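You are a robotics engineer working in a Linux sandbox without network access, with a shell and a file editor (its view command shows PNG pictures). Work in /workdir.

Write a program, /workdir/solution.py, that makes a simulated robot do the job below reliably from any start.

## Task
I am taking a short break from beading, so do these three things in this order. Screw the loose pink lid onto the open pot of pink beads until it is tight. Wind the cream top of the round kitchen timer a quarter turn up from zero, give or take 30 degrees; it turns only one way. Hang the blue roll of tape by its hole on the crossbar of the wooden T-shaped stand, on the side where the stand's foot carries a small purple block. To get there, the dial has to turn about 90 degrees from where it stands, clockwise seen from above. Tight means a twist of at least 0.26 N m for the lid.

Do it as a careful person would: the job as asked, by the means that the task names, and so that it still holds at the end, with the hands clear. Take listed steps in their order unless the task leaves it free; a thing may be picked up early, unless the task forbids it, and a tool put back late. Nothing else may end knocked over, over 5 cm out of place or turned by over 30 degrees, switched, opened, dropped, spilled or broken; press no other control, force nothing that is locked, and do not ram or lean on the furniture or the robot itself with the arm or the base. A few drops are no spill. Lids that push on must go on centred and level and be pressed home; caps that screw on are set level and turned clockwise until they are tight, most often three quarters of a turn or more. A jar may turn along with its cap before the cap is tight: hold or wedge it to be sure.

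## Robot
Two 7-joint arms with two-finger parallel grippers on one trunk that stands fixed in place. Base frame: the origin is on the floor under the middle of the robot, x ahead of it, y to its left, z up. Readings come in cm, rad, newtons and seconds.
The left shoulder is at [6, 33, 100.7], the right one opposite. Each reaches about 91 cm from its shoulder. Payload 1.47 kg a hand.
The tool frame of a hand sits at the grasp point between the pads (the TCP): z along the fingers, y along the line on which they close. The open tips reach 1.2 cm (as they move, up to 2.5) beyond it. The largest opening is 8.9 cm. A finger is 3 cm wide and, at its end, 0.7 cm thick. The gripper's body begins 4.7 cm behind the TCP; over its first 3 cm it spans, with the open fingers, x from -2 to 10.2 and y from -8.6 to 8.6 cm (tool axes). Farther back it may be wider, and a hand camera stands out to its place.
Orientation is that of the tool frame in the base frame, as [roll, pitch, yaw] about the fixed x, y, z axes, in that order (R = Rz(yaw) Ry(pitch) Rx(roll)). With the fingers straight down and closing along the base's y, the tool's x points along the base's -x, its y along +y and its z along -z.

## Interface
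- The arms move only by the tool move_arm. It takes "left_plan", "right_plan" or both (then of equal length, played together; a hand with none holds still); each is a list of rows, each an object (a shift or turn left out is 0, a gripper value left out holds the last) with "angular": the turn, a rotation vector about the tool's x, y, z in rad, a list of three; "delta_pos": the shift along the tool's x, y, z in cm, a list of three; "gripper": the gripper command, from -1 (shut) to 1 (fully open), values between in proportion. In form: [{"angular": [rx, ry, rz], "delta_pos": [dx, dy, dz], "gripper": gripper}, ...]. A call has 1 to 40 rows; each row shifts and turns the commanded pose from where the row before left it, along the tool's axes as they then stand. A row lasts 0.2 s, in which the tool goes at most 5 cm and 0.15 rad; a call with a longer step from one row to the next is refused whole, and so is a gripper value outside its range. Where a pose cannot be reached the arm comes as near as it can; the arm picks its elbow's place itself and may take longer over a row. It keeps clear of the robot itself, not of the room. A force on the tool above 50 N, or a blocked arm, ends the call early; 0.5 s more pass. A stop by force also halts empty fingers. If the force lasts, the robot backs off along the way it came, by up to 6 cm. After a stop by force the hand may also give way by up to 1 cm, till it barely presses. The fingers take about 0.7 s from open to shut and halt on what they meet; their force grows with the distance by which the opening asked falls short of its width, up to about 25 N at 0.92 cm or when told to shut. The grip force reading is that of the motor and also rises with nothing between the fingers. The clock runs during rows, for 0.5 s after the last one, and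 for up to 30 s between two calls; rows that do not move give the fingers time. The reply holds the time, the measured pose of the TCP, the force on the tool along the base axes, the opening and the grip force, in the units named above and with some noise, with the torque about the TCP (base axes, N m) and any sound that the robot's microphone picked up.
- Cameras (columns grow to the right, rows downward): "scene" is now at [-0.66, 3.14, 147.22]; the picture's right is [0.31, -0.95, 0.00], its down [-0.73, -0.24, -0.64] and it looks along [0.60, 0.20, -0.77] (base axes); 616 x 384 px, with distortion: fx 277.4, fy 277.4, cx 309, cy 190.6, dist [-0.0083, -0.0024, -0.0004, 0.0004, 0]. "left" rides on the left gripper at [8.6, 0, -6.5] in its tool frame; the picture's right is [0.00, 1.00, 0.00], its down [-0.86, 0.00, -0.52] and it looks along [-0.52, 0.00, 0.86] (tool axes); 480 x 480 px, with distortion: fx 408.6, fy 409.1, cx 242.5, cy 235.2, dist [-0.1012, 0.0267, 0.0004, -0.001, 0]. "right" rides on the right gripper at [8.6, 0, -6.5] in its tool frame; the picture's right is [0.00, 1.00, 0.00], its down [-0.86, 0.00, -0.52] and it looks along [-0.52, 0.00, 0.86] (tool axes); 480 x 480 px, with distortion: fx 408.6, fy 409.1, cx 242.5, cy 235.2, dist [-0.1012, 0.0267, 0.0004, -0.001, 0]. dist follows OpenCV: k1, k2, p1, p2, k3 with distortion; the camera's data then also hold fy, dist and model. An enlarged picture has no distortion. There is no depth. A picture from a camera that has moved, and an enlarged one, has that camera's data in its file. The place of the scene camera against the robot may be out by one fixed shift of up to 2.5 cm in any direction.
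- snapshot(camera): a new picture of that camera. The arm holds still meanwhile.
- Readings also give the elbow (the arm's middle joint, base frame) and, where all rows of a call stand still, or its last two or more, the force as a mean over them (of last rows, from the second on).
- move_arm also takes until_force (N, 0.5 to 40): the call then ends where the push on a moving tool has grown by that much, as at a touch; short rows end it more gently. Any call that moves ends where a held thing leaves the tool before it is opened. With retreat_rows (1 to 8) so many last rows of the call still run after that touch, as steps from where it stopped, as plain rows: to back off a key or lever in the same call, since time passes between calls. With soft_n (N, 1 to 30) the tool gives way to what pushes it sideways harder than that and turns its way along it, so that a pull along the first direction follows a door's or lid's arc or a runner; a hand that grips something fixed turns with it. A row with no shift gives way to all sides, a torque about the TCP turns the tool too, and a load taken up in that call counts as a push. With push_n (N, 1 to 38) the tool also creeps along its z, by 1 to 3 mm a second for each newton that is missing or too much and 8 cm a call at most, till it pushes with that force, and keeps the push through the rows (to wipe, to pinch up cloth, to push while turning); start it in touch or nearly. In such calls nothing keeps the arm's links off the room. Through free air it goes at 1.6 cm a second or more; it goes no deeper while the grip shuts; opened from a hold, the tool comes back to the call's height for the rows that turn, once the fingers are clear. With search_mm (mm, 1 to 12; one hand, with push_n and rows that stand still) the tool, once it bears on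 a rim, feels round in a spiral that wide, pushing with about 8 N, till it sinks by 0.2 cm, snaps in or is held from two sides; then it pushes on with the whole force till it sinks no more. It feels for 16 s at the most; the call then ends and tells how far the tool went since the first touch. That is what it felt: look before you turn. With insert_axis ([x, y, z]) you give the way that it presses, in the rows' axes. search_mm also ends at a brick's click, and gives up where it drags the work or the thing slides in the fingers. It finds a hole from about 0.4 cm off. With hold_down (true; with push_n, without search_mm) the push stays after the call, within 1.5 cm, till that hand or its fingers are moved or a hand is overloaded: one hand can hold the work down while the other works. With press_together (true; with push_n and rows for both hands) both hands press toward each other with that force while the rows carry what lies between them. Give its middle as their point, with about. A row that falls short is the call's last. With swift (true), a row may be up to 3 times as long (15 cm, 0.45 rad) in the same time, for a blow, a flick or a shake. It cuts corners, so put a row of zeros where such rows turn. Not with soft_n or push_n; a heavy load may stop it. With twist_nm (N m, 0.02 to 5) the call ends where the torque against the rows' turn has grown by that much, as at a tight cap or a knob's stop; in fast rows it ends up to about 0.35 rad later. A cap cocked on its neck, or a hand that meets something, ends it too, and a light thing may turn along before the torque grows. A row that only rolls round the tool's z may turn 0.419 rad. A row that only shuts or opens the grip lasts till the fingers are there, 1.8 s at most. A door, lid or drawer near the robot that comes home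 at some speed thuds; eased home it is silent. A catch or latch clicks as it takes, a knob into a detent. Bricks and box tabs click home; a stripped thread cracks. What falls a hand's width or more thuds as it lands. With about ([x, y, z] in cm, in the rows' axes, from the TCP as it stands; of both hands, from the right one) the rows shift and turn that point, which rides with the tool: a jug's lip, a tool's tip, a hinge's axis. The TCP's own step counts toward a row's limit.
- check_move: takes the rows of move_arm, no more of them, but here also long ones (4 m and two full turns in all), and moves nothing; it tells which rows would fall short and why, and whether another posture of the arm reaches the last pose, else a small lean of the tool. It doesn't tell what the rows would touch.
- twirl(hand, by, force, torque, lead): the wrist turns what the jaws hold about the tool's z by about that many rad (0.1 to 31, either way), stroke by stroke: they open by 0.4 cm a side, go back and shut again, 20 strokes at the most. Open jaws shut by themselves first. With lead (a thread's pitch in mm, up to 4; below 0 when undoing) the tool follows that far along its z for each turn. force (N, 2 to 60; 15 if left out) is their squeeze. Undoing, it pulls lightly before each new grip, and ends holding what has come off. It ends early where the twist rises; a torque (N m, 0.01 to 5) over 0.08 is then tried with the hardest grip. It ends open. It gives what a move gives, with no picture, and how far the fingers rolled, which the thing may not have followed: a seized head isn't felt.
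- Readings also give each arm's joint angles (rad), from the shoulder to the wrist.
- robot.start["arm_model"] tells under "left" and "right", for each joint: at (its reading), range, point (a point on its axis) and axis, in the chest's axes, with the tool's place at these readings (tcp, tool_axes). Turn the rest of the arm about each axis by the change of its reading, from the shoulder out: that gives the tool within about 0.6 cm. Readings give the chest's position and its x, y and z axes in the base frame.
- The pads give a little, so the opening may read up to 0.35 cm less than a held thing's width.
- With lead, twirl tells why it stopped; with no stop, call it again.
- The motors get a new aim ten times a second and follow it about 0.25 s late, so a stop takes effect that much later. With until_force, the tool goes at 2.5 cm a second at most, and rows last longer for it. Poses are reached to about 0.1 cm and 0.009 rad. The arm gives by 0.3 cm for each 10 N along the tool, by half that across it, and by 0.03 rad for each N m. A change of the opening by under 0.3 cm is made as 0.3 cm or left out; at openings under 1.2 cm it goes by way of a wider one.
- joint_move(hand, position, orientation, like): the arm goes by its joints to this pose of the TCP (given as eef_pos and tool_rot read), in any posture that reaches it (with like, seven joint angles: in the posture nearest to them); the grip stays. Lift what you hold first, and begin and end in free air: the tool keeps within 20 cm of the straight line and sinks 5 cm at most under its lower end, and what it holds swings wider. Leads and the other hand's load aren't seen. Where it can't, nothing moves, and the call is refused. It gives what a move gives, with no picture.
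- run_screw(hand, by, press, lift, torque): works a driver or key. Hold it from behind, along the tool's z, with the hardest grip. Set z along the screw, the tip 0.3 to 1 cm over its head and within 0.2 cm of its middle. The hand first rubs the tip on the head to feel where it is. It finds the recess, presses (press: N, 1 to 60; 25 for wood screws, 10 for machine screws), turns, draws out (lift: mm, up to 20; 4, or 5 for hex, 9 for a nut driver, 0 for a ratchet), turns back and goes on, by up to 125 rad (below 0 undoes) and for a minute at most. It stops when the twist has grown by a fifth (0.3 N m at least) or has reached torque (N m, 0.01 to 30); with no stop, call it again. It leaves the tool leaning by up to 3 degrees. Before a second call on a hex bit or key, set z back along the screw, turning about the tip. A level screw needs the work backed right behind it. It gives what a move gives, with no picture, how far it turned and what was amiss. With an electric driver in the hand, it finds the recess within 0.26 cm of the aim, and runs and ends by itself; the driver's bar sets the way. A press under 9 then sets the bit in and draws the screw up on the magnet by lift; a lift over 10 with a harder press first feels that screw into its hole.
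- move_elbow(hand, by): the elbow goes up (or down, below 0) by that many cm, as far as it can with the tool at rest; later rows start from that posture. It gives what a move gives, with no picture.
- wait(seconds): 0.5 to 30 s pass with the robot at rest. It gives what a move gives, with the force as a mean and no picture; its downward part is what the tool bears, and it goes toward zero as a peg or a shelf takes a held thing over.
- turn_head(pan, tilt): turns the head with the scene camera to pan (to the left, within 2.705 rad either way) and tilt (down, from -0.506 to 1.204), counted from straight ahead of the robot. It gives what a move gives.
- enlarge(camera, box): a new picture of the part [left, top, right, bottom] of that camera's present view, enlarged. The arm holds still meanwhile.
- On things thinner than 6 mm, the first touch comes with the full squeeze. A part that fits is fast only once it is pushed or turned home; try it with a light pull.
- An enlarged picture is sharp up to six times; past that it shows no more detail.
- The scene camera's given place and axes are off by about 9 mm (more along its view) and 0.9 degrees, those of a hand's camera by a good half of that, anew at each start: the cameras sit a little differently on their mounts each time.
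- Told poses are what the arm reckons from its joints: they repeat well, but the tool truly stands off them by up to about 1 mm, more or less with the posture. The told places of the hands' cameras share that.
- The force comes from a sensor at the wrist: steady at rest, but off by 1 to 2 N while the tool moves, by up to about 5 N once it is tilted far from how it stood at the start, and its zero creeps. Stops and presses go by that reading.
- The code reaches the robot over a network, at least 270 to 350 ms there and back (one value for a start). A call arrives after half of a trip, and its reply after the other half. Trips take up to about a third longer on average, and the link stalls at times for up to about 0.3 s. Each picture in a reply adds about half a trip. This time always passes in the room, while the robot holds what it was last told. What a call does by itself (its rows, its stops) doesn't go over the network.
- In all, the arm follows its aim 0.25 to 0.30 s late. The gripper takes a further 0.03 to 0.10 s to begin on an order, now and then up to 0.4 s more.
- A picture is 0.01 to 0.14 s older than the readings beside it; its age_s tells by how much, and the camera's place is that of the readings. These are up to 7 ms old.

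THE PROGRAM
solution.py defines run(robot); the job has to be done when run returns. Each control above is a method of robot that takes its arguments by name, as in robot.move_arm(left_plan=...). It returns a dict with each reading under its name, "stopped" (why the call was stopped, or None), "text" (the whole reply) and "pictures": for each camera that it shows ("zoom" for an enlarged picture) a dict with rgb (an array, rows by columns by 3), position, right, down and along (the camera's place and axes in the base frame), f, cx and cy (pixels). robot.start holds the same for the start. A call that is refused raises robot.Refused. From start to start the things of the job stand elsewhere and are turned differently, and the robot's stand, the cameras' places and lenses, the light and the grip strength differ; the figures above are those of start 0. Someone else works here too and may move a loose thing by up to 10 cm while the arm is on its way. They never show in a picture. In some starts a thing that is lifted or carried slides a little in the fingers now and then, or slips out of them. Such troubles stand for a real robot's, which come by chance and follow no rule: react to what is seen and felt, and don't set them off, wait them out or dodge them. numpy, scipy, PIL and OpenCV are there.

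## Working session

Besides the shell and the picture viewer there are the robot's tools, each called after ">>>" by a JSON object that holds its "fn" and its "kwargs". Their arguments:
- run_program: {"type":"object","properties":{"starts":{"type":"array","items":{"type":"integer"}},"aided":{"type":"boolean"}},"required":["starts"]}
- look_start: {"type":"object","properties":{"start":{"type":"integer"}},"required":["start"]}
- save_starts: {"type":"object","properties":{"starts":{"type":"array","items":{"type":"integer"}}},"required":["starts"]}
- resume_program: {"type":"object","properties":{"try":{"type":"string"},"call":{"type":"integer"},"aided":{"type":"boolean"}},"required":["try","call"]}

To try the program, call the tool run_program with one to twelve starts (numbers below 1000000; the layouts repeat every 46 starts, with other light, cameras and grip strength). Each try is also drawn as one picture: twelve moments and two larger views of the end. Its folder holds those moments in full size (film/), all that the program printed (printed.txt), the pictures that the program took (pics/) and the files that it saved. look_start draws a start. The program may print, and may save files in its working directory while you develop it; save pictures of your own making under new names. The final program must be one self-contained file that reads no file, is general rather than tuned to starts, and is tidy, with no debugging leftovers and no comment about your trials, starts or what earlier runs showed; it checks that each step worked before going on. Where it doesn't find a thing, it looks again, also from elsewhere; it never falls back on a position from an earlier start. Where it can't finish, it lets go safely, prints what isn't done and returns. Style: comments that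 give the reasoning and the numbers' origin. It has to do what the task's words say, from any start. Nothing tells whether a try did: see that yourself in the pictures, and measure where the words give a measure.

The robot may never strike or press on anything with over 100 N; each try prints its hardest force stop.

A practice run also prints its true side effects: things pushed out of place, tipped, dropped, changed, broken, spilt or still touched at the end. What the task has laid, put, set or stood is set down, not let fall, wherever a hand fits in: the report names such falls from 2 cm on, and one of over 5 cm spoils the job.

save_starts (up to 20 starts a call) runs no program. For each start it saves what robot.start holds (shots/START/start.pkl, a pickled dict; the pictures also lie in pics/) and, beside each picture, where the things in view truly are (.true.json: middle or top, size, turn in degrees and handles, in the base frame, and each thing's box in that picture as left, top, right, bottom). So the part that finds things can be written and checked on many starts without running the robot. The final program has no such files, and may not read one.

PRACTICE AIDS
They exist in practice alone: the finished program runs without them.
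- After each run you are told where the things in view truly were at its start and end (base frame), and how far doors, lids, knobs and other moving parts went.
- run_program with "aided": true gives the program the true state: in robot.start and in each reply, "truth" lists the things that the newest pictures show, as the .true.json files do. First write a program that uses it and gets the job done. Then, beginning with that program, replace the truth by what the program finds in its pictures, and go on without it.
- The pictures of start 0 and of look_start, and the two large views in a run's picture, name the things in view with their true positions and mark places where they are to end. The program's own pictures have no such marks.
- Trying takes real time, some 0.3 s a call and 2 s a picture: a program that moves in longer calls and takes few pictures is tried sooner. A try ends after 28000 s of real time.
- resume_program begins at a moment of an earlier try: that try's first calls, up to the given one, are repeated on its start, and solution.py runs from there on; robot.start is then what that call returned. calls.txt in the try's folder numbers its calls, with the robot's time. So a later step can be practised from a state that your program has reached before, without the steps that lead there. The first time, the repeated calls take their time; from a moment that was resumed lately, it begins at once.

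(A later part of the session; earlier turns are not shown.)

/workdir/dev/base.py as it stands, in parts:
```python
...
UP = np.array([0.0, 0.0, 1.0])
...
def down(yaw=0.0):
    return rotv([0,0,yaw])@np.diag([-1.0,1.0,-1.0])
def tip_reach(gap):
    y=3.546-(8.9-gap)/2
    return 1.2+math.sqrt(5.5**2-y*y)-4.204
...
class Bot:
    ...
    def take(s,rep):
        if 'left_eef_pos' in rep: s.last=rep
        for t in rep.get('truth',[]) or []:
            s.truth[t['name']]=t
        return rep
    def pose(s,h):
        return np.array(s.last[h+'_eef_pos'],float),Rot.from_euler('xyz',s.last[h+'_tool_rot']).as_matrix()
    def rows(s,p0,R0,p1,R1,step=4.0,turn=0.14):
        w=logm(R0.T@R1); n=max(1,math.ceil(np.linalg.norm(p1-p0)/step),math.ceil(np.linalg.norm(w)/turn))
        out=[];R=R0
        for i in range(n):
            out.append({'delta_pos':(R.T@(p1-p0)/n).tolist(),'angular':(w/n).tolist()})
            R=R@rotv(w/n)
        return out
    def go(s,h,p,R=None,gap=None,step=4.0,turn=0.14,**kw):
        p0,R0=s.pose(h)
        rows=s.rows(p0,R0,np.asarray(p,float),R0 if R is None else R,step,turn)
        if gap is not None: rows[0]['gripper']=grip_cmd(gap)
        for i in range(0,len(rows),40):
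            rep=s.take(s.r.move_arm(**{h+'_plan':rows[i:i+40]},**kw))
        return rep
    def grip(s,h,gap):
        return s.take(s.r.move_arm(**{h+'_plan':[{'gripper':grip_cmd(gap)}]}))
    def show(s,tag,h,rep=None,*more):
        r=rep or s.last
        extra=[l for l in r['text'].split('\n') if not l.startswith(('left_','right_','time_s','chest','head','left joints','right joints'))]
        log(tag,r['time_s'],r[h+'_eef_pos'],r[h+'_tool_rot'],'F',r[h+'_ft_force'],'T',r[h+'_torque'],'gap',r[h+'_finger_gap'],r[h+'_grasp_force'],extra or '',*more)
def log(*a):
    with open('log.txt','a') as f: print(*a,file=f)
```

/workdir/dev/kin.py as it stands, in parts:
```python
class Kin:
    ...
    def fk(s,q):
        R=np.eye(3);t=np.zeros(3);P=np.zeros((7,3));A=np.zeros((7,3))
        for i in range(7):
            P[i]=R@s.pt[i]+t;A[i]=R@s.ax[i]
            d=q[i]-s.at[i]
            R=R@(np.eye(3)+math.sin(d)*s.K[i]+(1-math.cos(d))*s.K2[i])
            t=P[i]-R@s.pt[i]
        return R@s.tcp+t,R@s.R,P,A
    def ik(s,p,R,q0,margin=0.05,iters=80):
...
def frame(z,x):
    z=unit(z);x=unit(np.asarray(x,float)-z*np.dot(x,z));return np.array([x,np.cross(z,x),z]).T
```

>>> {"fn": "run_program", "kwargs": {"starts": [46,47,49,50,51,52,54,55,57,58,61,63], "aided": true}}

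```text
start 46: the program ran to its end; ended at 105 s after 64 calls; force stops 0; side effects: none; picture: runs/007_start46/film.png
truly, at the start (base frame, cm): pink bead pot middle [56.8, -11.0, 78.0], turned -99.0 degrees; dial middle [78.0, -23.6, 79.8], turned to 0.0 degrees (shut 0.0, open 355.0); masking tape middle [55.3, 37.9, 76.2], turned 43.0 degrees; stand's bar top [70.7, 18.1, 92.8], turned -126.0 degrees; lid middle [58.0, -20.0, 75.6], turned -90.0 degrees; bracelet stand middle [73.6, 22.2, 85.1], turned -126.0 degrees; loom base middle [73.3, 18.9, 76.8], turned -126.0 degrees; loose blue loom band middle [74.4, -12.2, 75.1]; loose blue loom band middle [74.9, -16.0, 75.1]; loose blue loom band middle [76.7, -16.1, 75.1]; tool drawer middle [64.2, -18.0, 65.1], slid to 0.0 (shut 0.0, open 28.0); loose blue loom band middle [76.8, -11.9, 75.2]; loose blue loom band middle [76.5, -10.0, 75.1]; loose blue loom band middle [77.5, -13.8, 75.1]; kitchen timer middle [78.0, -23.6, 76.7], turned 134.0 degrees; loose blue loom band middle [78.1, -12.9, 75.1]
truly, at the end (base frame, cm): pink bead pot middle [56.8, -11.0, 78.0], turned -99.0 degrees; dial middle [78.0, -23.6, 79.8], turned to 0.0 degrees (shut 0.0, open 355.0); masking tape middle [54.7, 37.8, 76.2], turned 44.0 degrees; lid middle [58.0, -20.0, 75.6], turned -90.0 degrees; loose blue loom band middle [74.4, -12.2, 75.1]; loose blue loom band middle [74.9, -16.0, 75.1]; loose blue loom band middle [76.7, -16.1, 75.1]; tool drawer middle [64.2, -18.0, 65.1], slid to 0.0 (shut 0.0, open 28.0); loose blue loom band middle [76.8, -11.9, 75.2]; loose blue loom band middle [76.5, -10.0, 75.1]; loose blue loom band middle [77.5, -13.8, 75.1]; kitchen timer middle [78.0, -23.6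, 76.7], turned 134.0 degrees; loose blue loom band middle [78.1, -12.9, 75.1]
truly, parts that move: dial turns from 0 (shut) to 355 (open) degrees: 0 at the start, 0 to 0 on the way, 0 at the end; tool drawer slides from 0 (shut) to 280 (open) mm: 0 at the start, 0 to 0 on the way, 0 at the end; band drawer slides from 0 (shut) to 280 (open) mm: 0 at the start, 0 to 0 on the way, 0 at the end; kitchen scale tare button slides from 0 (shut) to 2 (open) mm: -0 at the start, -0 to -0 on the way, -0 at the end

start 47: the program ran to its end; ended at 97 s after 64 calls; force stops 0; side effects: none; picture: runs/007_start47/film.png
truly, at the start (base frame, cm): pink bead pot middle [67.0, -12.1, 78.0], turned 79.0 degrees; dial middle [57.1, 0.8, 79.8], turned to 0.0 degrees (shut 0.0, open 355.0); masking tape middle [54.9, 47.1, 76.2], turned -153.0 degrees; stand's bar top [74.6, 25.9, 92.8], turned 81.0 degrees; lid middle [53.0, -25.0, 75.6], turned -90.0 degrees; kitchen timer middle [57.1, 0.8, 76.7], turned 107.0 degrees; loose blue loom band middle [69.4, -17.2, 75.1]; loose blue loom band middle [69.9, -21.0, 75.1]; loose blue loom band middle [71.5, -15.0, 75.1]; bracelet stand middle [73.8, 21.0, 85.1], turned 81.0 degrees; loose blue loom band middle [71.8, -16.9, 75.2]; loose blue loom band middle [71.7, -21.1, 75.1]; loose blue loom band middle [72.5, -18.8, 75.1]; loom base middle [72.6, 24.0, 76.8], turned 81.0 degrees; loose blue loom band middle [73.1, -17.9, 75.1]; tool drawer middle [59.2, -23.0, 65.1], slid to 0.0 (shut 0.0, open 28.0)
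truly, at the end (base frame, cm): pink bead pot middle [67.0, -12.1, 78.0], turned 79.0 degrees; dial middle [57.1, 0.8, 79.8], turned to 0.0 degrees (shut 0.0, open 355.0); masking tape middle [54.8, 47.0, 76.2], turned -153.0 degrees; lid middle [53.0, -25.0, 75.6], turned -90.0 degrees; kitchen timer middle [57.1, 0.8, 76.7], turned 107.0 degrees; loose blue loom band middle [69.4, -17.2, 75.1]; loose blue loom band middle [69.9, -21.0, 75.1]; loose blue loom band middle [71.5, -15.0, 75.1]; loose blue loom band middle [71.8, -16.9, 75.2]; loose blue loom band middle [71.7, -21.1, 75.1]; loose blue loom band middle [72.5, -18.8, 75.1]; loose blue loom band middle [73.1, -17.9, 75.1]; tool drawer middle [59.2, -23.0, 65.1], slid to 0.0 (shut 0.0, open 28.0)
truly, parts that move: dial turns from 0 (shut) to 355 (open) degrees: 0 at the start, 0 to 0 on the way, 0 at the end; tool drawer slides from 0 (shut) to 280 (open) mm: 0 at the start, 0 to 0 on the way, 0 at the end; kitchen scale tare button slides from 0 (shut) to 2 (open) mm: -0 at the start, -0 to -0 on the way, -0 at the end; band drawer slides from 0 (shut) to 280 (open) mm: 0 at the start, 0 to 0 on the way, 0 at the end

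start 49: the program ran to its end; ended at 100 s after 64 calls; force stops 0; side effects: none; picture: runs/007_start49/film.png
truly, at the start (base frame, cm): pink bead pot middle [43.9, -10.0, 78.0], turned 113.0 degrees; dial middle [70.1, -11.7, 79.8], turned to 0.0 degrees (shut 0.0, open 355.0); masking tape middle [33.9, 32.2, 76.2], turned -3.0 degrees; stand's bar top [37.2, 1.7, 92.8], turned -128.0 degrees; loose blue loom band middle [49.4, -22.1, 75.1]; bracelet stand middle [40.3, 5.7, 85.1], turned -128.0 degrees; loose blue loom band middle [49.9, -26.0, 75.1]; lid middle [33.0, -30.0, 75.6], turned -90.0 degrees; loose blue loom band middle [51.8, -21.9, 75.2]; loose blue loom band middle [51.5, -20.0, 75.1]; loose blue loom band middle [52.5, -23.8, 75.1]; loose blue loom band middle [51.7, -26.1, 75.1]; loose blue loom band middle [53.1, -22.9, 75.1]; loose pink loom band middle [57.9, -22.9, 75.1]; loose pink loom band middle [58.1, -19.7, 75.1]; loose pink loom band middle [59.0, -23.0, 75.2]
truly, at the end (base frame, cm): pink bead pot middle [43.9, -10.0, 78.0], turned 113.0 degrees; dial middle [70.1, -11.7, 79.8], turned to 0.0 degrees (shut 0.0, open 355.0); masking tape middle [33.6, 32.5, 76.2], turned -7.0 degrees; loose blue loom band middle [49.4, -22.1, 75.1]; loose blue loom band middle [49.9, -26.0, 75.1]; lid middle [33.0, -30.0, 75.6], turned -90.0 degrees; loose blue loom band middle [51.8, -21.9, 75.2]; loose blue loom band middle [51.5, -20.0, 75.1]; loose blue loom band middle [52.5, -23.8, 75.1]; loose blue loom band middle [51.7, -26.1, 75.1]; loose blue loom band middle [53.1, -22.9, 75.1]; loose pink loom band middle [57.9, -22.9, 75.1]; loose pink loom band middle [58.1, -19.7, 75.1]; loose pink loom band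 middle [59.0, -23.0, 75.2]; loose pink loom band middle [59.7, -18.7, 75.2]; loose pink loom band middle [60.7, -17.7, 75.1]
truly, parts that move: dial turns from 0 (shut) to 355 (open) degrees: 0 at the start, 0 to 0 on the way, 0 at the end; band drawer slides from 0 (shut) to 280 (open) mm: 0 at the start, 0 to 0 on the way, 0 at the end

start 50: the program ran to its end; ended at 88 s after 60 calls; force stops 0; side effects: none; picture: runs/007_start50/film.png
truly, at the start (base frame, cm): pink bead pot middle [65.4, -32.9, 78.0], turned 115.0 degrees; dial middle [67.4, -6.2, 79.8], turned to 0.0 degrees (shut 0.0, open 355.0); masking tape middle [60.8, 35.7, 76.2], turned 17.0 degrees; stand's bar top [73.7, 14.0, 92.8], turned -149.0 degrees; bracelet stand middle [78.0, 16.6, 85.1], turned -149.0 degrees; kitchen timer middle [67.4, -6.2, 76.7], turned 43.0 degrees; loom base middle [76.4, 13.7, 76.8], turned -149.0 degrees
truly, at the end (base frame, cm): pink bead pot middle [65.4, -32.9, 78.0], turned 115.0 degrees; masking tape middle [57.1, 41.3, 76.2], turned 16.0 degrees
truly, parts that move: dial turns from 0 (shut) to 355 (open) degrees: 0 at the start, 0 to 0 on the way, 0 at the end; band drawer slides from 0 (shut) to 280 (open) mm: 0 at the start, 0 to 0 on the way, 0 at the end; kitchen scale tare button slides from 0 (shut) to 2 (open) mm: -0 at the start, -0 to -0 on the way, -0 at the end

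start 51: the program ran to its end; ended at 99 s after 64 calls; force stops 0; side effects: none; picture: runs/007_start51/film.png
truly, at the start (base frame, cm): pink bead pot middle [57.1, -2.0, 78.0], turned 99.0 degrees; dial middle [65.1, -32.4, 79.8], turned to 0.0 degrees (shut 0.0, open 355.0); masking tape middle [61.3, 33.2, 76.2], turned -2.0 degrees; stand's bar top [70.3, 18.5, 92.8], turned 58.0 degrees; lid middle [58.0, -30.0, 75.6], turned -90.0 degrees; kitchen timer middle [65.1, -32.4, 76.7], turned 94.0 degrees; bracelet stand middle [67.6, 14.3, 85.1], turned 58.0 degrees; loose blue loom band middle [74.4, -22.2, 75.1]; loom base middle [67.7, 17.6, 76.8], turned 58.0 degrees; loose blue loom band middle [74.9, -26.0, 75.1]; loose blue loom band middle [76.5, -20.0, 75.1]; loose blue loom band middle [76.8, -21.9, 75.2]
truly, at the end (base frame, cm): pink bead pot middle [57.1, -2.0, 78.0], turned 99.0 degrees; dial middle [65.1, -32.4, 79.8], turned to 0.0 degrees (shut 0.0, open 355.0); masking tape middle [61.0, 33.3, 76.2], turned -1.0 degrees; lid middle [58.0, -30.0, 75.6], turned -90.0 degrees; kitchen timer middle [65.1, -32.4, 76.7], turned 94.0 degrees; loose blue loom band middle [74.4, -22.2, 75.1]; loose blue loom band middle [74.9, -26.0, 75.1]; loose blue loom band middle [76.5, -20.0, 75.1]; loose blue loom band middle [76.8, -21.9, 75.2]
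truly, parts that move: dial turns from 0 (shut) to 355 (open) degrees: 0 at the start, 0 to 0 on the way, 0 at the end; band drawer slides from 0 (shut) to 280 (open) mm: 0 at the start, 0 to 0 on the way, 0 at the end; kitchen scale tare button slides from 0 (shut) to 2 (open) mm: -0 at the start, -0 to -0 on the way, -0 at the end

start 52: the program ran to its end; ended at 89 s after 55 calls; force stops 0; side effects: none; picture: runs/007_start52/film.png
truly, at the start (base frame, cm): pink bead pot middle [77.8, -30.8, 78.0], turned 106.0 degrees; dial middle [58.3, -10.7, 79.8], turned to 0.0 degrees (shut 0.0, open 355.0); masking tape middle [53.1, 29.0, 76.2], turned 91.0 degrees; stand's bar top [74.2, 15.6, 92.8], turned 173.0 degrees; lid middle [58.0, -30.0, 75.6], turned -90.0 degrees; kitchen timer middle [58.3, -10.7, 76.7], turned -169.0 degrees; loose blue loom band middle [74.4, -22.2, 75.1]; loose blue loom band middle [74.9, -26.0, 75.1]; tool drawer middle [64.2, -28.0, 65.1], slid to 0.0 (shut 0.0, open 28.0); loose blue loom band middle [76.7, -26.1, 75.1]; bracelet stand middle [79.2, 15.0, 85.1], turned 173.0 degrees; loom base middle [76.2, 13.7, 76.8], turned 173.0 degrees; loose blue loom band middle [76.8, -21.9, 75.2]; loose blue loom band middle [76.5, -20.0, 75.1]; loose blue loom band middle [77.5, -23.8, 75.1]
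truly, at the end (base frame, cm): pink bead pot middle [77.8, -30.8, 78.0], turned 106.0 degrees; dial middle [58.3, -10.7, 79.8], turned to 0.0 degrees (shut 0.0, open 355.0); masking tape middle [53.6, 29.2, 76.2], turned 74.0 degrees; lid middle [58.0, -30.0, 75.6], turned -90.0 degrees; kitchen timer middle [58.3, -10.7, 76.7], turned -169.0 degrees; loose blue loom band middle [74.4, -22.2, 75.1]; loose blue loom band middle [74.9, -26.0, 75.1]; tool drawer middle [64.2, -28.0, 65.1], slid to 0.0 (shut 0.0, open 28.0); loose blue loom band middle [76.7, -26.1, 75.1]; loose blue loom band middle [76.8, -21.9, 75.2]; loose blue loom band middle [76.5, -20.0, 75.1]; loose blue loom band middle [77.5, -23.8, 75.1]
truly, parts that move: dial turns from 0 (shut) to 355 (open) degrees: 0 at the start, 0 to 0 on the way, 0 at the end; tool drawer slides from 0 (shut) to 280 (open) mm: 0 at the start, 0 to 0 on the way, 0 at the end; band drawer slides from 0 (shut) to 280 (open) mm: 0 at the start, 0 to 0 on the way, 0 at the end; kitchen scale tare button slides from 0 (shut) to 2 (open) mm: -0 at the start, -0 to -0 on the way, -0 at the end

start 54: the program ran to its end; ended at 91 s after 59 calls; force stops 0; side effects: none; picture: runs/007_start54/film.png
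truly, at the start (base frame, cm): pink bead pot middle [54.7, -32.9, 78.0], turned -160.0 degrees; dial middle [67.8, -26.3, 79.8], turned to 0.0 degrees (shut 0.0, open 355.0); masking tape middle [59.6, 44.5, 76.2], turned -146.0 degrees; stand's bar top [58.6, 11.5, 92.8], turned -168.0 degrees; lid middle [58.0, -25.0, 75.6], turned -90.0 degrees; bracelet stand middle [63.5, 12.5, 85.1], turned -168.0 degrees; loom base middle [61.1, 10.3, 76.8], turned -168.0 degrees; kitchen timer middle [67.8, -26.3, 76.7], turned 112.0 degrees
truly, at the end (base frame, cm): pink bead pot middle [54.7, -32.9, 78.0], turned -160.0 degrees; dial middle [67.8, -26.3, 79.8], turned to 0.0 degrees (shut 0.0, open 355.0); masking tape middle [56.6, 50.0, 76.2], turned -145.0 degrees; lid middle [58.0, -25.0, 75.6], turned -90.0 degrees; kitchen timer middle [67.8, -26.3, 76.7], turned 112.0 degrees
truly, parts that move: dial turns from 0 (shut) to 355 (open) degrees: 0 at the start, 0 to 0 on the way, 0 at the end; band drawer slides from 0 (shut) to 280 (open) mm: 0 at the start, 0 to 0 on the way, 0 at the end; kitchen scale tare button slides from 0 (shut) to 2 (open) mm: -0 at the start, -0 to -0 on the way, -0 at the end

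start 55: the program ran to its end; ended at 103 s after 64 calls; force stops 0; side effects: none; picture: runs/007_start55/film.png
truly, at the start (base frame, cm): pink bead pot middle [62.3, -23.2, 78.0], turned 136.0 degrees; dial middle [57.4, -5.7, 79.8], turned to 0.0 degrees (shut 0.0, open 355.0); masking tape middle [50.4, 37.1, 76.2], turned 60.0 degrees; stand's bar top [55.1, 14.0, 92.8], turned 120.0 degrees; bracelet stand middle [57.6, 9.7, 85.1], turned 120.0 degrees; loom base middle [54.8, 11.3, 76.8], turned 120.0 degrees; lid middle [53.0, -25.0, 75.6], turned -90.0 degrees; kitchen timer middle [57.4, -5.7, 76.7], turned -30.0 degrees; loose blue loom band middle [69.4, -17.2, 75.1]; loose blue loom band middle [69.9, -21.0, 75.1]; loose blue loom band middle [71.7, -21.1, 75.1]; loose blue loom band middle [71.8, -16.9, 75.2]; loose blue loom band middle [71.5, -15.0, 75.1]; loose blue loom band middle [72.5, -18.8, 75.1]
truly, at the end (base frame, cm): pink bead pot middle [62.3, -23.2, 78.0], turned 136.0 degrees; dial middle [57.4, -5.7, 79.8], turned to 0.0 degrees (shut 0.0, open 355.0); masking tape middle [50.1, 29.5, 76.2], turned 66.0 degrees; lid middle [53.0, -25.0, 75.6], turned -90.0 degrees; kitchen timer middle [57.4, -5.7, 76.7], turned -30.0 degrees; loose blue loom band middle [69.4, -17.2, 75.1]; loose blue loom band middle [69.9, -21.0, 75.1]; bracelet stand middle [57.6, 9.7, 85.1], turned 120.0 degrees; loose blue loom band middle [71.7, -21.1, 75.1]; loose blue loom band middle [71.8, -16.9, 75.2]; loose blue loom band middle [71.5, -15.0, 75.1]; loose blue loom band middle [72.5, -18.8, 75.1]
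truly, parts that move: dial turns from 0 (shut) to 355 (open) degrees: 0 at the start, 0 to 0 on the way, 0 at the end; band drawer slides from 0 (shut) to 280 (open) mm: 0 at the start, 0 to 0 on the way, 0 at the end; kitchen scale tare button slides from 0 (shut) to 2 (open) mm: -0 at the start, -0 to -0 on the way, -0 at the end

start 57: the program ran to its end; ended at 104 s after 64 calls; force stops 0; side effects: none; picture: runs/007_start57/film.png
truly, at the start (base frame, cm): pink bead pot middle [63.5, -38.8, 78.0], turned -52.0 degrees; dial middle [59.4, -15.8, 79.8], turned to 0.0 degrees (shut 0.0, open 355.0); masking tape middle [60.7, 32.2, 76.2], turned -5.0 degrees; stand's bar top [77.8, 18.7, 92.8], turned 100.0 degrees; kitchen timer middle [59.4, -15.8, 76.7], turned 34.0 degrees; lid middle [58.0, -30.0, 75.6], turned -90.0 degrees; loose blue loom band middle [74.4, -22.2, 75.1]
truly, at the end (base frame, cm): pink bead pot middle [63.5, -38.8, 78.0], turned -52.0 degrees; dial middle [59.4, -15.8, 79.8], turned to 0.0 degrees (shut 0.0, open 355.0); masking tape middle [55.3, 30.5, 76.2], turned -5.0 degrees; kitchen timer middle [59.4, -15.8, 76.7], turned 34.0 degrees; lid middle [58.0, -30.0, 75.6], turned -90.0 degrees; loose blue loom band middle [74.4, -22.2, 75.1]
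truly, parts that move: dial turns from 0 (shut) to 355 (open) degrees: 0 at the start, 0 to 0 on the way, 0 at the end; band drawer slides from 0 (shut) to 280 (open) mm: 0 at the start, 0 to 0 on the way, 0 at the end; kitchen scale tare button slides from 0 (shut) to 2 (open) mm: -0 at the start, -0 to -0 on the way, -0 at the end

start 58: the program ran to its end; ended at 104 s after 64 calls; force stops 0; side effects: none; picture: runs/007_start58/film.png
truly, at the start (base frame, cm): pink bead pot middle [53.8, -4.1, 78.0], turned 89.0 degrees; dial middle [58.1, -16.8, 79.8], turned to 0.0 degrees (shut 0.0, open 355.0); masking tape middle [56.2, 44.4, 76.2], turned 150.0 degrees; stand's bar top [78.4, 14.8, 92.8], turned -34.0 degrees; bracelet stand middle [74.3, 17.6, 85.1], turned -34.0 degrees; kitchen timer middle [58.1, -16.8, 76.7], turned -136.0 degrees; lid middle [53.0, -30.0, 75.6], turned -90.0 degrees; loom base middle [77.6, 17.4, 76.8], turned -34.0 degrees; C-clip middle [74.7, 32.9, 75.1], turned -27.0 degrees
truly, at the end (base frame, cm): pink bead pot middle [53.8, -4.1, 78.0], turned 89.0 degrees; dial middle [58.1, -16.8, 79.8], turned to 0.0 degrees (shut 0.0, open 355.0); masking tape middle [60.2, 36.8, 76.2], turned 148.0 degrees; kitchen timer middle [58.1, -16.8, 76.7], turned -136.0 degrees; lid middle [53.0, -30.0, 75.6], turned -90.0 degrees
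truly, parts that move: dial turns from 0 (shut) to 355 (open) degrees: 0 at the start, 0 to 0 on the way, 0 at the end; kitchen scale tare button slides from 0 (shut) to 2 (open) mm: -0 at the start, -0 to -0 on the way, -0 at the end; band drawer slides from 0 (shut) to 280 (open) mm: 0 at the start, 0 to 0 on the way, 0 at the end

start 61: the program ran to its end; ended at 99 s after 64 calls; force stops 0; side effects: none; picture: runs/007_start61/film.png
truly, at the start (base frame, cm): pink bead pot middle [65.7, -23.5, 78.0], turned 149.0 degrees; dial middle [65.5, 6.5, 79.8], turned to 0.0 degrees (shut 0.0, open 355.0); masking tape middle [48.1, 25.1, 76.2], turned 21.0 degrees; stand's bar top [75.4, 26.9, 92.8], turned 95.0 degrees; kitchen timer middle [65.5, 6.5, 76.7], turned -73.0 degrees; bracelet stand middle [75.8, 21.9, 85.1], turned 95.0 degrees
truly, at the end (base frame, cm): masking tape middle [47.8, 25.5, 76.2], turned 26.0 degrees
truly, parts that move: dial turns from 0 (shut) to 355 (open) degrees: 0 at the start, 0 to 0 on the way, 0 at the end; band drawer slides from 0 (shut) to 280 (open) mm: 0 at the start, 0 to 0 on the way, 0 at the end

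start 63: the program ran to its end; ended at 105 s after 64 calls; force stops 0; side effects: none; picture: runs/007_start63/film.png
truly, at the start (base frame, cm): pink bead pot middle [58.0, 8.4, 78.0], turned 143.0 degrees; dial middle [75.9, -30.0, 79.8], turned to 0.0 degrees (shut 0.0, open 355.0); masking tape middle [67.3, 39.6, 76.2], turned 56.0 degrees; stand's bar top [74.4, 22.2, 92.8], turned 141.0 degrees; loom base middle [75.1, 19.5, 76.8], turned 141.0 degrees; bracelet stand middle [78.3, 19.0, 85.1], turned 141.0 degrees; lid middle [58.0, -25.0, 75.6], turned -90.0 degrees
truly, at the end (base frame, cm): pink bead pot middle [58.0, 8.4, 78.0], turned 143.0 degrees; dial middle [75.9, -30.0, 79.8], turned to 0.0 degrees (shut 0.0, open 355.0); masking tape middle [68.2, 31.1, 76.2], turned 63.0 degrees; lid middle [58.0, -25.0, 75.6], turned -90.0 degrees
truly, parts that move: dial turns from 0 (shut) to 355 (open) degrees: 0 at the start, 0 to 0 on the way, 0 at the end; band drawer slides from 0 (shut) to 280 (open) mm: 0 at the start, 0 to 0 on the way, 0 at the end; kitchen scale tare button slides from 0 (shut) to 2 (open) mm: -0 at the start, -0 to -0 on the way, -0 at the end
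```

```bash
cd /workdir/runs; for s in 46 47 49 50 51 52 54 55 57 58 61 63; do echo "$s: $(grep truth 007_start$s/log.txt | tail -n +2 | sed 's/.*\], \([0-9]*\)) /t\1/' | tr -s ' ' | tr '\n' ' ')"; done; for s in 50 52 54; do echo == $s; grep -B2 -A1 -m1 "\['" 007_start$s/log.txt | cut -c1-420; done
```

```text
46: t0[ 4.8 -0.1 -7.9] t0[ 4.5 -0.1 -1.6] t0[ 4.8 -0. -7.7] t0[ 4.5 -0.1 -1.5] t0[ 4.7 0. -7.7] t0[ 4.6 0. -1.4] 
47: t0[ 4.8 -0. -7.8] t0[ 4.6 -0.1 -1.6] t0[ 4.8 -0.1 -7.8] t0[ 4.6 -0. -1.5] t0[ 4.7 -0. -7.8] t1[ 4.6 0. -1.8] 
49: t0[ 4.8 -0. -7.8] t0[ 4.5 0.1 -1.6] t0[ 4.7 -0. -7.8] t0[ 4.5 0. -1.7] t0[ 4.8 -0. -7.9] t0[ 4.5 0.1 -1.9] 
50: t0[ 4.6 0.1 -7.9] t0[ 1.7 5. -15.8] t0[ 4.6 -0.1 -7.9] t0[ 4.2 0.3 -15.8] t0[ 4.7 0. -7.8] t1[ 4.4 -0.1 -1.7] 
51: t0[ 4.8 -0.1 -8. ] t0[ 4.6 0.1 -1.5] t0[ 4.7 -0.1 -7.8] t0[ 4.6 -0. -1.6] t0[ 4.8 0.1 -7.8] t0[ 4.6 0. -1.6] 
52: t0[ 4.8 -0.1 -7.9] t0[ 4.5 -0.1 -1.5] t0[ 4.7 0. -7.8] t0[ 4.5 -0. -1.7] t0[ 4.7 -0.1 -7.8] t0[ 5.4 0.4 -7.8] 
54: t0[ 4.7 -0.1 -7.8] t0[ 6.9 -4.1 -23.8] t0[ 4.6 -0. -7.9] t0[ 4.6 -0.2 -2.5] t0[ 4.8 -0.1 -7.8] t0[ 4.5 -0.2 -2.3] 
55: t0[ 4.6 -7.2 -7.7] t0[ 4.6 -0.1 -1.6] t0[ 4.7 -0. -7.8] t0[ 4.6 -0.1 -1.6] t0[ 4.7 0. -7.7] t0[ 4.6 -0.2 -2. ] 
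57: t0[ 4.7 0.1 -7.8] t0[ 4.5 0. -1.8] t0[-0.4 -2. -7.7] t0[ 4.5 0.1 -2.6] t0[ 4.8 -0. -7.8] t0[ 4.5 0.1 -2.4] 
58: t0[ 4.7 0.1 -7.9] t0[ 4.6 0. -1.6] t0[ 9. -7.6 -7.8] t1[ 4.6 -0.1 -1.5] t0[ 4.8 -0.1 -7.9] t0[ 4.6 0. -1.5] 
61: t0[ 4.8 -0. -7.8] t1[ 4.6 0.2 -1.6] t0[ 4.7 0.1 -7.9] t0[ 4.6 0.2 -1.5] t0[ 4.7 -0.1 -7.8] t0[ 4.6 0.1 -1.5] 
63: t0[ 6.1 -8. -7.7] t0[ 4.6 -0.1 -1.5] t0[ 4.7 0.1 -7.8] t0[ 4.6 -0.2 -2. ] t0[ 4.8 -0. -7.8] t0[ 4.5 -0.1 -1.5] 
== 50
carry 21.6 [61.18, 45.71, 100.01] [3.138, 0.0, -1.574] F [0.0, 0.4, -0.9] T [-0.04, 0.02, 0.0] gap 1.96 27.9 
carry 23.3 [51.05, 45.7, 91.94] [-3.138, -0.001, -1.567] F [0.1, 0.2, -1.0] T [-0.02, 0.05, 0.01] gap 1.96 28.2 
carry 24.8 [56.07, 35.9, 92.02] [3.137, 0.004, -1.566] F [0.0, 0.1, 0.0] T [-0.02, 0.0, 0.01] gap 0.0 22.3 ['heard: thud', 'stopped in row 3 (left hand): the held thing left the tool; the commanded pose is now the measured one']
   truth ([57.8, 40.9, 76.2], 0) [  1.7   5.  -15.8]
== 52
   truth ([53.0, 28.8, 76.2], 0) [ 4.7 -0.1 -7.8]
tape grip 76.3 [48.54, 28.79, 78.16] [-3.136, 0.0, -1.569] F [0.2, -0.7, 8.4] T [0.11, 0.15, 0.06] gap 3.16 16.4 
carry 77.4 [48.03, 28.87, 79.6] [3.136, 0.0, -1.574] F [-1.5, -0.4, 3.0] T [0.01, 0.19, -0.02] gap 1.56 19.1 ['stopped in row 1 (left hand): the held thing left the tool; the commanded pose is now the measured one']
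carry 78.7 [48.22, 28.84, 84.04] [3.138, 0.0, -1.574] F [0.3, -0.4, -0.5] T [0.06, 0.04, -0.01] gap 0.0 19.5 
== 54
carry 19.7 [49.85, 54.5, 92.0] [-3.142, 0.002, -1.566] F [0.0, 0.0, -0.9] T [0.01, 0.05, 0.01] gap 2.05 28.1 
carry 21.5 [54.86, 44.51, 100.0] [-3.14, 0.0, -1.571] F [-0.1, 0.1, -0.9] T [-0.01, 0.03, -0.01] gap 2.05 28.2 
carry 23.0 [50.04, 54.43, 100.02] [-3.138, -0.005, -1.574] F [0.1, -0.1, -0.1] T [0.01, 0.02, 0.0] gap 0.0 19.8 ['heard: thud', 'stopped in row 3 (left hand): the held thing left the tool; the commanded pose is now the measured one']
   truth ([56.9, 50.3, 76.2], 0) [  6.9  -4.1 -23.8]
```

```bash
cd /workdir
cd dev; cat > t2.py <<'E'
exec(open('base.py').read());exec(open('kin.py').read())
import pickle
np.set_printoptions(precision=2,suppress=True,linewidth=150)
st=pickle.load(open('../shots/0/start.pkl','rb'))
K=Kin(st,'left'); rng=np.random.default_rng(0)
for az in (-20,-60,-90):
    a=math.radians(az);t=math.radians(10)
    z=np.array([math.cos(a)*math.cos(t),math.sin(a)*math.cos(t),-math.sin(t)])
    R=frame(z,UP);p=np.array([56.8,-11,77.7])-1.5*z
    sols=[]
    for i in range(60):
        q=K.ik(p,R,rng.uniform(K.lo,K.hi)*[.5,.5,.5,1,1,1,1])
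        if q is not None:
            _,_,P,A=K.fk(q)
            if P[3,2]>100 and P[5,2]>82: sols.append((q,P))
    print(az,len(sols))
    for q,P in sorted(sols,key=lambda s:-s[1][5,2])[::max(1,len(sols)//6)]: print('  ',q,'elbow',P[3],'wrist',P[5])
E
python3 t2.py
```

```text
-20 17
   [ 1.49  0.94 -0.66  1.93 -2.39  0.77 -3.  ] elbow [ 11.22   7.21 114.61] wrist [33.44 -3.6  89.67]
   [ 1.49  0.94 -0.66  1.93 -2.39  0.77 -3.  ] elbow [ 11.22   7.21 114.6 ] wrist [33.45 -3.6  89.67]
   [ 1.49  0.94 -0.66  1.93 -2.39  0.77 -3.  ] elbow [ 11.22   7.21 114.6 ] wrist [33.45 -3.6  89.67]
   [ 0.98  0.77 -0.11  1.98 -2.51  1.02  2.97] elbow [ 19.86  13.25 118.12] wrist [34.23 -1.42 89.64]
   [ 1.63  1.05 -0.82  1.9  -2.36  0.67 -2.88] elbow [  8.25   5.62 112.14] wrist [33.11 -4.45 89.49]
   [ 0.72  0.77  0.17  2.   -2.58  1.12  2.84] elbow [ 23.64  16.53 118.11] wrist [34.54 -0.48 89.4 ]
   [ 0.37  0.85  0.52  2.02 -2.7   1.24  2.65] elbow [ 28.42  21.45 116.5 ] wrist [34.9   0.81 88.85]
   [ 0.16  0.97  0.73  2.04 -2.81  1.32  2.49] elbow [ 31.56  25.41 113.94] wrist [35.14  1.79 88.21]
   [-0.06  1.18  0.94  2.05 -2.96  1.38  2.28] elbow [ 34.46  30.38 109.03] wrist [35.36  2.97 87.11]
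-60 17
   [-0.01  0.91  0.61  1.94  2.46  0.81  3.  ] elbow [ 31.78  30.37 115.35] wrist [45.47 10.72 89.67]
   [-0.02  0.91  0.61  1.94  2.46  0.81  3.  ] elbow [ 31.81  30.43 115.31] wrist [45.48 10.73 89.67]
   [-0.11  0.97  0.71  1.93  2.44  0.75  2.93] elbow [ 32.59  32.36 114.05] wrist [45.94 11.02 89.58]
   [ 0.65  0.76 -0.08  2.    2.61  1.09 -2.9 ] elbow [ 25.4   18.95 118.36] wrist [42.95  9.3  89.53]
   [ 0.97  0.81 -0.41  2.02  2.71  1.19 -2.72] elbow [ 21.67  13.95 117.35] wrist [41.83  8.74 89.09]
   [-0.35  1.24  1.    1.88  2.41  0.53  2.62] elbow [ 34.4   38.69 107.56] wrist [47.75 12.22 88.76]
   [ 1.23  0.93 -0.68  2.04  2.82  1.27 -2.54] elbow [ 17.69   9.59 114.88] wrist [40.74  8.24 88.43]
   [-1.82 -1.    2.37  2.05  2.86  1.3  -2.47] elbow [ 16.01   8.03 113.43] wrist [40.3   8.06 88.09]
   [-1.62 -1.2   2.19  2.06  3.    1.35 -2.26] elbow [ 11.68   4.86 108.56] wrist [39.23  7.66 86.99]
-90 13
   [ 0.1   0.97  0.37  1.67  1.61  1.   -2.64] elbow [ 32.63  28.4  113.17] wrist [53.15 13.62 88.82]
   [-0.08  1.05  0.61  1.67  1.45  0.84 -2.64] elbow [ 33.76  32.22 111.43] wrist [53.12 13.62 88.8 ]
   [-0.21  1.15  0.8   1.68  1.29  0.7  -2.6 ] elbow [ 34.43  35.28 109.24] wrist [52.91 13.64 88.68]
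   [ 0.69  0.97 -0.38  1.7   2.03  1.44 -2.54] elbow [ 27.96  17.31 113.26] wrist [52.53 13.69 88.44]
   [ 2.77 -1.33 -2.11  1.71  0.98  0.5  -2.49] elbow [ 34.8   39.23 104.96] wrist [52.18 13.74 88.2 ]
   [-2.1  -1.17  2.32  1.73  2.36  1.72 -2.38] elbow [ 23.71  10.48 108.78] wrist [51.56 13.82 87.68]
   [-2.05 -1.22  2.25  1.74  2.42  1.76 -2.34] elbow [ 22.89   9.47 107.56] wrist [51.35 13.86 87.47]
```

```bash
cd /workdir/dev; cat > e5.py <<'E'
def jm(b,h,K,q):
    p,R,_,_=K.fk(q)
    b.take(b.r.joint_move(hand=h,position=p.tolist(),orientation=Rot.from_matrix(R).as_euler('xyz').tolist(),like=[float(x) for x in q])); b.show('jm',h,None,np.round(q,2),b.last[h+'_joint angles'])
def run(robot):
    b=Bot(robot); h='right'; K=Kin(robot.start,'left')
    lid=np.array(b.truth['lid']['centre']); pot=np.array(b.truth['pink bead pot']['centre'])
    b.go('left',[40,35,108],down())
    b.go(h,[lid[0],lid[1],86],down(0),gap=7)
    b.go(h,[lid[0],lid[1],75+tip_reach(4.9)+0.1],down(0))
    b.grip(h,0); b.go(h,[lid[0],lid[1],85],down(0))
    b.go(h,[pot[0],pot[1],85],down(0)); b.go(h,[pot[0],pot[1],84],down(0))
    b.go(h,[pot[0],pot[1],81],down(0),step=0.2,until_force=3); b.show('touch',h)
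    b.take(robot.move_arm(right_plan=[{'angular':[0,0,math.radians(210)/20]}]*20,push_n=14)); b.show('turn',h)
    b.take(robot.snapshot(camera=h)); log(b.truth['lid'],b.truth['pink bead pot'])
    pot=np.array(b.truth['pink bead pot']['centre'])
    a=math.radians(-60);t=math.radians(10)
    z=np.array([math.cos(a)*math.cos(t),math.sin(a)*math.cos(t),-math.sin(t)])
    R=frame(z,UP);p=np.array([pot[0],pot[1],77.6])-1.3*z
    pre=p-10*z+5*UP
    q=K.ik(pre,R,[0.97,0.81,-0.41,2.02,2.71,1.19,-2.72]); log(q)
    q0=np.array(b.last['left_joint angles'])
    log([np.round(K.fk(q0+(q-q0)*f)[0]) for f in np.linspace(0,1,6)])
    try: jm(b,'left',K,q)
    except robot.Refused as e:
        log('refused',e)
        for f in (0.33,0.66,1): jm(b,'left',K,q0+(q-q0)*f)
    b.go('left',p-7*z,R,gap=8); b.show('pre','left'); b.take(robot.snapshot(camera='left'))
    p0,R0=b.pose('left'); log(robot.check_move(left_plan=b.rows(p0,R0,p,R,step=1))['text'])
    b.go('left',p,R,step=1,until_force=6); b.show('at','left'); b.take(robot.snapshot(camera='left'))
    b.grip('left',0); b.show('hold','left'); b.show('   ',h)
    b.take(robot.enlarge(camera='scene',box=[340,130,500,250]))
    for i in range(9):
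        b.take(robot.move_arm(right_plan=[{'angular':[0,0,0.05]}]*3+[{}]*2)); b.show('turn',h,None,b.last['left_torque'])
        if b.last['right_torque'][2]>0.33: break
    b.take(robot.snapshot(camera=h)); log(b.truth['lid'],b.truth['pink bead pot'])
    b.take(robot.enlarge(camera='scene',box=[340,130,500,250]))
E
cat base.py kin.py e5.py > ../solution.py
```

```text
(no output)
```

>>> {"fn": "run_program", "kwargs": {"starts": [0], "aided": true}}

```text
start 0: the program ran to its end; ended at 51 s after 29 calls; force stops 0; side effects: bead pot pink/cap is still touched; picture: runs/008_start0/film.png
truly, at the start (base frame, cm): pink bead pot middle [56.8, -11.0, 78.0], turned -99.0 degrees; dial middle [78.0, -23.6, 79.8], turned to 0.0 degrees (shut 0.0, open 355.0); masking tape middle [55.3, 37.9, 76.2], turned 43.0 degrees; stand's bar top [70.7, 18.2, 92.8], turned -126.0 degrees; lid middle [58.0, -20.0, 75.6], turned -90.0 degrees
truly, at the end (base frame, cm): pink bead pot middle [57.2, -10.9, 78.0], turned 167.0 degrees; dial middle [78.0, -23.6, 79.8], turned to 0.0 degrees (shut 0.0, open 355.0); stand's bar top [70.7, 18.2, 92.8], turned -126.0 degrees; lid middle [57.2, -10.9, 80.8], turned -17.0 degrees; loose blue loom band middle [74.4, -12.1, 75.1]; loose blue loom band middle [74.9, -16.0, 75.1]; tool drawer middle [64.2, -18.0, 65.1], slid to 0.0 (shut 0.0, open 28.0); loose blue loom band middle [76.8, -11.9, 75.2]; loose blue loom band middle [76.7, -16.1, 75.1]; loose blue loom band middle [77.5, -13.8, 75.1]; kitchen timer middle [78.0, -23.6, 76.7], turned 134.0 degrees; loose pink loom band middle [83.1, -9.7, 75.1]; loose pink loom band middle [84.7, -8.7, 75.2]; loose pink loom band middle [85.7, -7.6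, 75.1]; loose pink loom band middle [86.0, -9.6, 75.1]; snapped band middle [85.2, -19.7, 75.1]
truly, parts that move: dial turns from 0 (shut) to 355 (open) degrees: 0 at the start, 0 to 0 on the way, 0 at the end; tool drawer slides from 0 (shut) to 280 (open) mm: 0 at the start, 0 to 0 on the way, 0 at the end
```

```bash
cd /workdir/runs; d=$(ls -d 0* | tail -1); echo $d; cut -c1-480 $d/log.txt
```

```text
008_start0
touch 15.6 [56.85, -11.0, 82.76] [-3.136, -0.005, -3.141] F [0.1, -0.1, 0.4] T [0.01, -0.01, 0.0] gap 4.92 25.0 ["stopped in row 9 (right hand): the force on the tool changed by as much as was asked; the commanded pose now lies on the row's line, as far along as the tool got"]
turn 20.5 [57.1, -10.91, 82.52] [-3.135, -0.007, -0.524] F [0.3, 0.5, 13.0] T [0.1, 0.02, 0.03] gap 4.92 25.0 
{'name': 'lid', 'centre': [57.1, -10.9, 80.8], 'size': [4.9, 4.9, 1.2], 'yaw': 60.0, 'tilt': 0, 'foot_top_z': [80.2, 81.4]} {'name': 'pink bead pot', 'centre': [57.1, -10.9, 78.0], 'size': [5.2, 5.2, 6.0], 'yaw': -116.0, 'tilt': 0, 'foot_top_z': [75.0, 81.0]}
[ 0.97983392  0.47018084 -0.53295979  2.39253664  2.53119659  1.24067602
 -2.75329496]
[array([ 40.,  35., 108.]), array([ 36.,  19., 104.]), array([ 35.,   6., 103.]), array([ 38.,  -3., 100.]), array([45., -6., 94.]), array([52., -1., 85.])]
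jm 25.5 [51.55, -1.27, 84.55] [-3.117, -1.396, -1.074] F [-0.2, 0.3, 0.6] T [0.06, 0.02, 0.02] gap 8.87 0.1  [ 0.98  0.47 -0.53  2.39  2.53  1.24 -2.75] [0.939, 0.464, -0.494, 2.388, 2.52, 1.232, -2.77]
pre 26.9 [52.98, -3.78, 79.06] [3.124, -1.398, -1.032] F [0.0, 0.6, 0.6] T [0.05, 0.02, -0.05] gap 8.0 0.2 
every row is in reach
at 29.6 [53.39, -4.57, 78.97] [3.126, -1.393, -1.033] F [-1.2, -0.1, 2.5] T [0.21, 0.11, 0.1] gap 8.0 0.1 ["stopped in row 2 (left hand): the force on the tool changed by as much as was asked; the commanded pose now lies on the row's line, as far along as the tool got"]
hold 31.9 [53.43, -4.55, 78.97] [3.124, -1.393, -1.028] F [-0.3, 0.4, 2.6] T [0.23, 0.08, 0.03] gap 0.0 20.4 
    31.9 [57.13, -10.91, 82.54] [-3.136, -0.007, -0.525] F [-0.3, -0.3, 0.5] T [0.02, -0.01, 0.0] gap 4.92 24.5 
turn 34.4 [57.19, -10.9, 82.54] [-3.136, -0.007, -0.674] F [-0.2, 0.1, 0.0] T [0.02, -0.02, 0.0] gap 4.92 25.2  [0.24, 0.08, 0.0]
turn 36.3 [57.19, -10.94, 82.54] [-3.135, -0.005, -0.822] F [0.0, -0.1, -0.3] T [-0.01, 0.0, 0.0] gap 4.92 24.8  [0.25, 0.09, 0.04]
turn 38.2 [57.15, -10.9, 82.54] [-3.135, -0.005, -0.97] F [-0.1, 0.1, 0.0] T [-0.01, 0.02, 0.0] gap 4.92 25.4  [0.25, 0.09, 0.02]
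turn 40.2 [57.14, -10.93, 82.54] [-3.134, -0.004, -1.121] F [-0.2, -0.4, 0.2] T [0.05, 0.0, 0.0] gap 4.92 24.2  [0.24, 0.08, 0.01]
turn 42.1 [57.14, -10.92, 82.54] [-3.133, -0.004, -1.271] F [0.0, 0.1, -0.2] T [0.0, 0.02, 0.0] gap 4.92 24.7  [0.24, 0.08, 0.0]
turn 44.1 [57.14, -10.9, 82.52] [-3.133, -0.004, -1.419] F [-0.2, -0.2, -0.2] T [0.0, -0.02, -0.01] gap 4.92 24.6  [0.24, 0.08, 0.01]
turn 46.0 [57.15, -10.95, 82.52] [-3.133, -0.003, -1.573] F [0.1, 0.0, -0.1] T [-0.03, 0.01, 0.0] gap 4.92 24.3  [0.25, 0.09, 0.0]
turn 48.0 [57.13, -10.95, 82.54] [-3.134, 0.003, -1.723] F [0.0, 0.1, 0.0] T [-0.02, -0.02, 0.0] gap 4.92 24.8  [0.28, 0.11, 0.01]
turn 50.1 [57.21, -10.94, 82.55] [-3.135, 0.003, -1.873] F [0.0, 0.0, -0.3] T [-0.03, 0.0, -0.01] gap 4.92 25.4  [0.27, 0.09, 0.01]
{'name': 'lid', 'centre': [57.2, -11.0, 80.8], 'size': [4.9, 4.9, 1.2], 'yaw': -17.0, 'tilt': 0, 'foot_top_z': [80.2, 81.5]} {'name': 'pink bead pot', 'centre': [57.2, -10.9, 78.0], 'size': [5.2, 5.2, 6.0], 'yaw': 167.0, 'tilt': 0, 'foot_top_z': [75.0, 81.0]}
```

```bash
cd /workdir/runs/008_start0/pics; python3 - <<'E'
import cv2,numpy as np,glob
z=cv2.imread(sorted(glob.glob('*zoom.png'))[0]); l=cv2.imread(sorted(glob.glob('*left.png'))[-1])
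l=cv2.resize(l,(z.shape[0],z.shape[0]))
cv2.imwrite('/workdir/pics/a.png',np.hstack([z,l]))
E
```

```text
(no output)
```

View /workdir/pics/a.png

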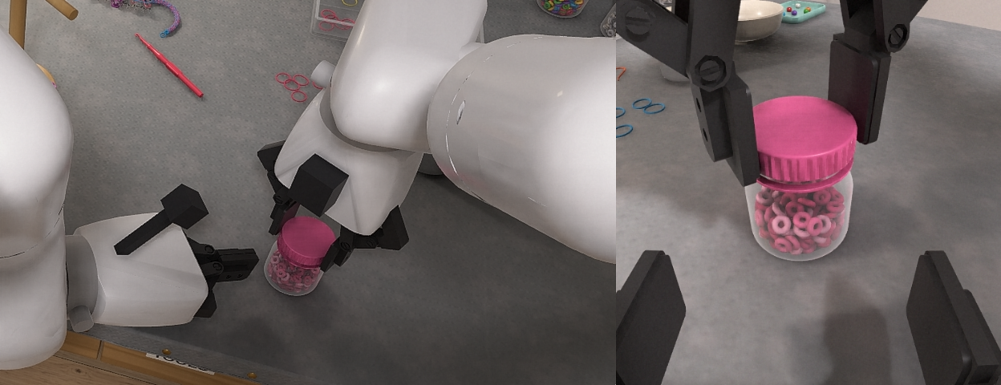

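```bash
cd /workdir/runs/008_start0/pics; ls | grep zoom; python3 - <<'E'
import cv2,numpy as np,glob,json
from scipy.spatial.transform import Rotation as Rot
f=sorted(glob.glob('*zoom.png'))[0]
z=cv2.resize(cv2.imread(f),None,fx=2,fy=2,interpolation=cv2.INTER_CUBIC); c=json.load(open(f[:-3]+'json'))
def pr(p):
    d=np.array(p)-c['position']; w=d@c['along']; return int(2*(c['f']*d@c['right']/w+c['cx'])),int(2*(c['f']*d@c['down']/w+c['cy']))
for p,r,g in (([53.43,-4.55,78.97],[3.124,-1.393,-1.028],0),([57.13,-10.91,82.54],[-3.136,-0.007,-0.525],4.9)):
    R=Rot.from_euler('xyz',r).as_matrix()
    for n,q in dict(tcp=[0,0,0],cam=[9,0,-7.5],fl=[0,0,-15],k1=[0,g/2+4,-5.5],k2=[0,-g/2-4,-5.5]).items():
        u=pr(p+R@q); cv2.circle(z,u,5,(0,255,0),-1); cv2.putText(z,n,u,0,0.7,(0,255,255),2)
cv2.imwrite('/workdir/pics/a.png',z[100:,:1100])
E
```

```text
022_zoom.json
022_zoom.png
037_zoom.json
037_zoom.png
```

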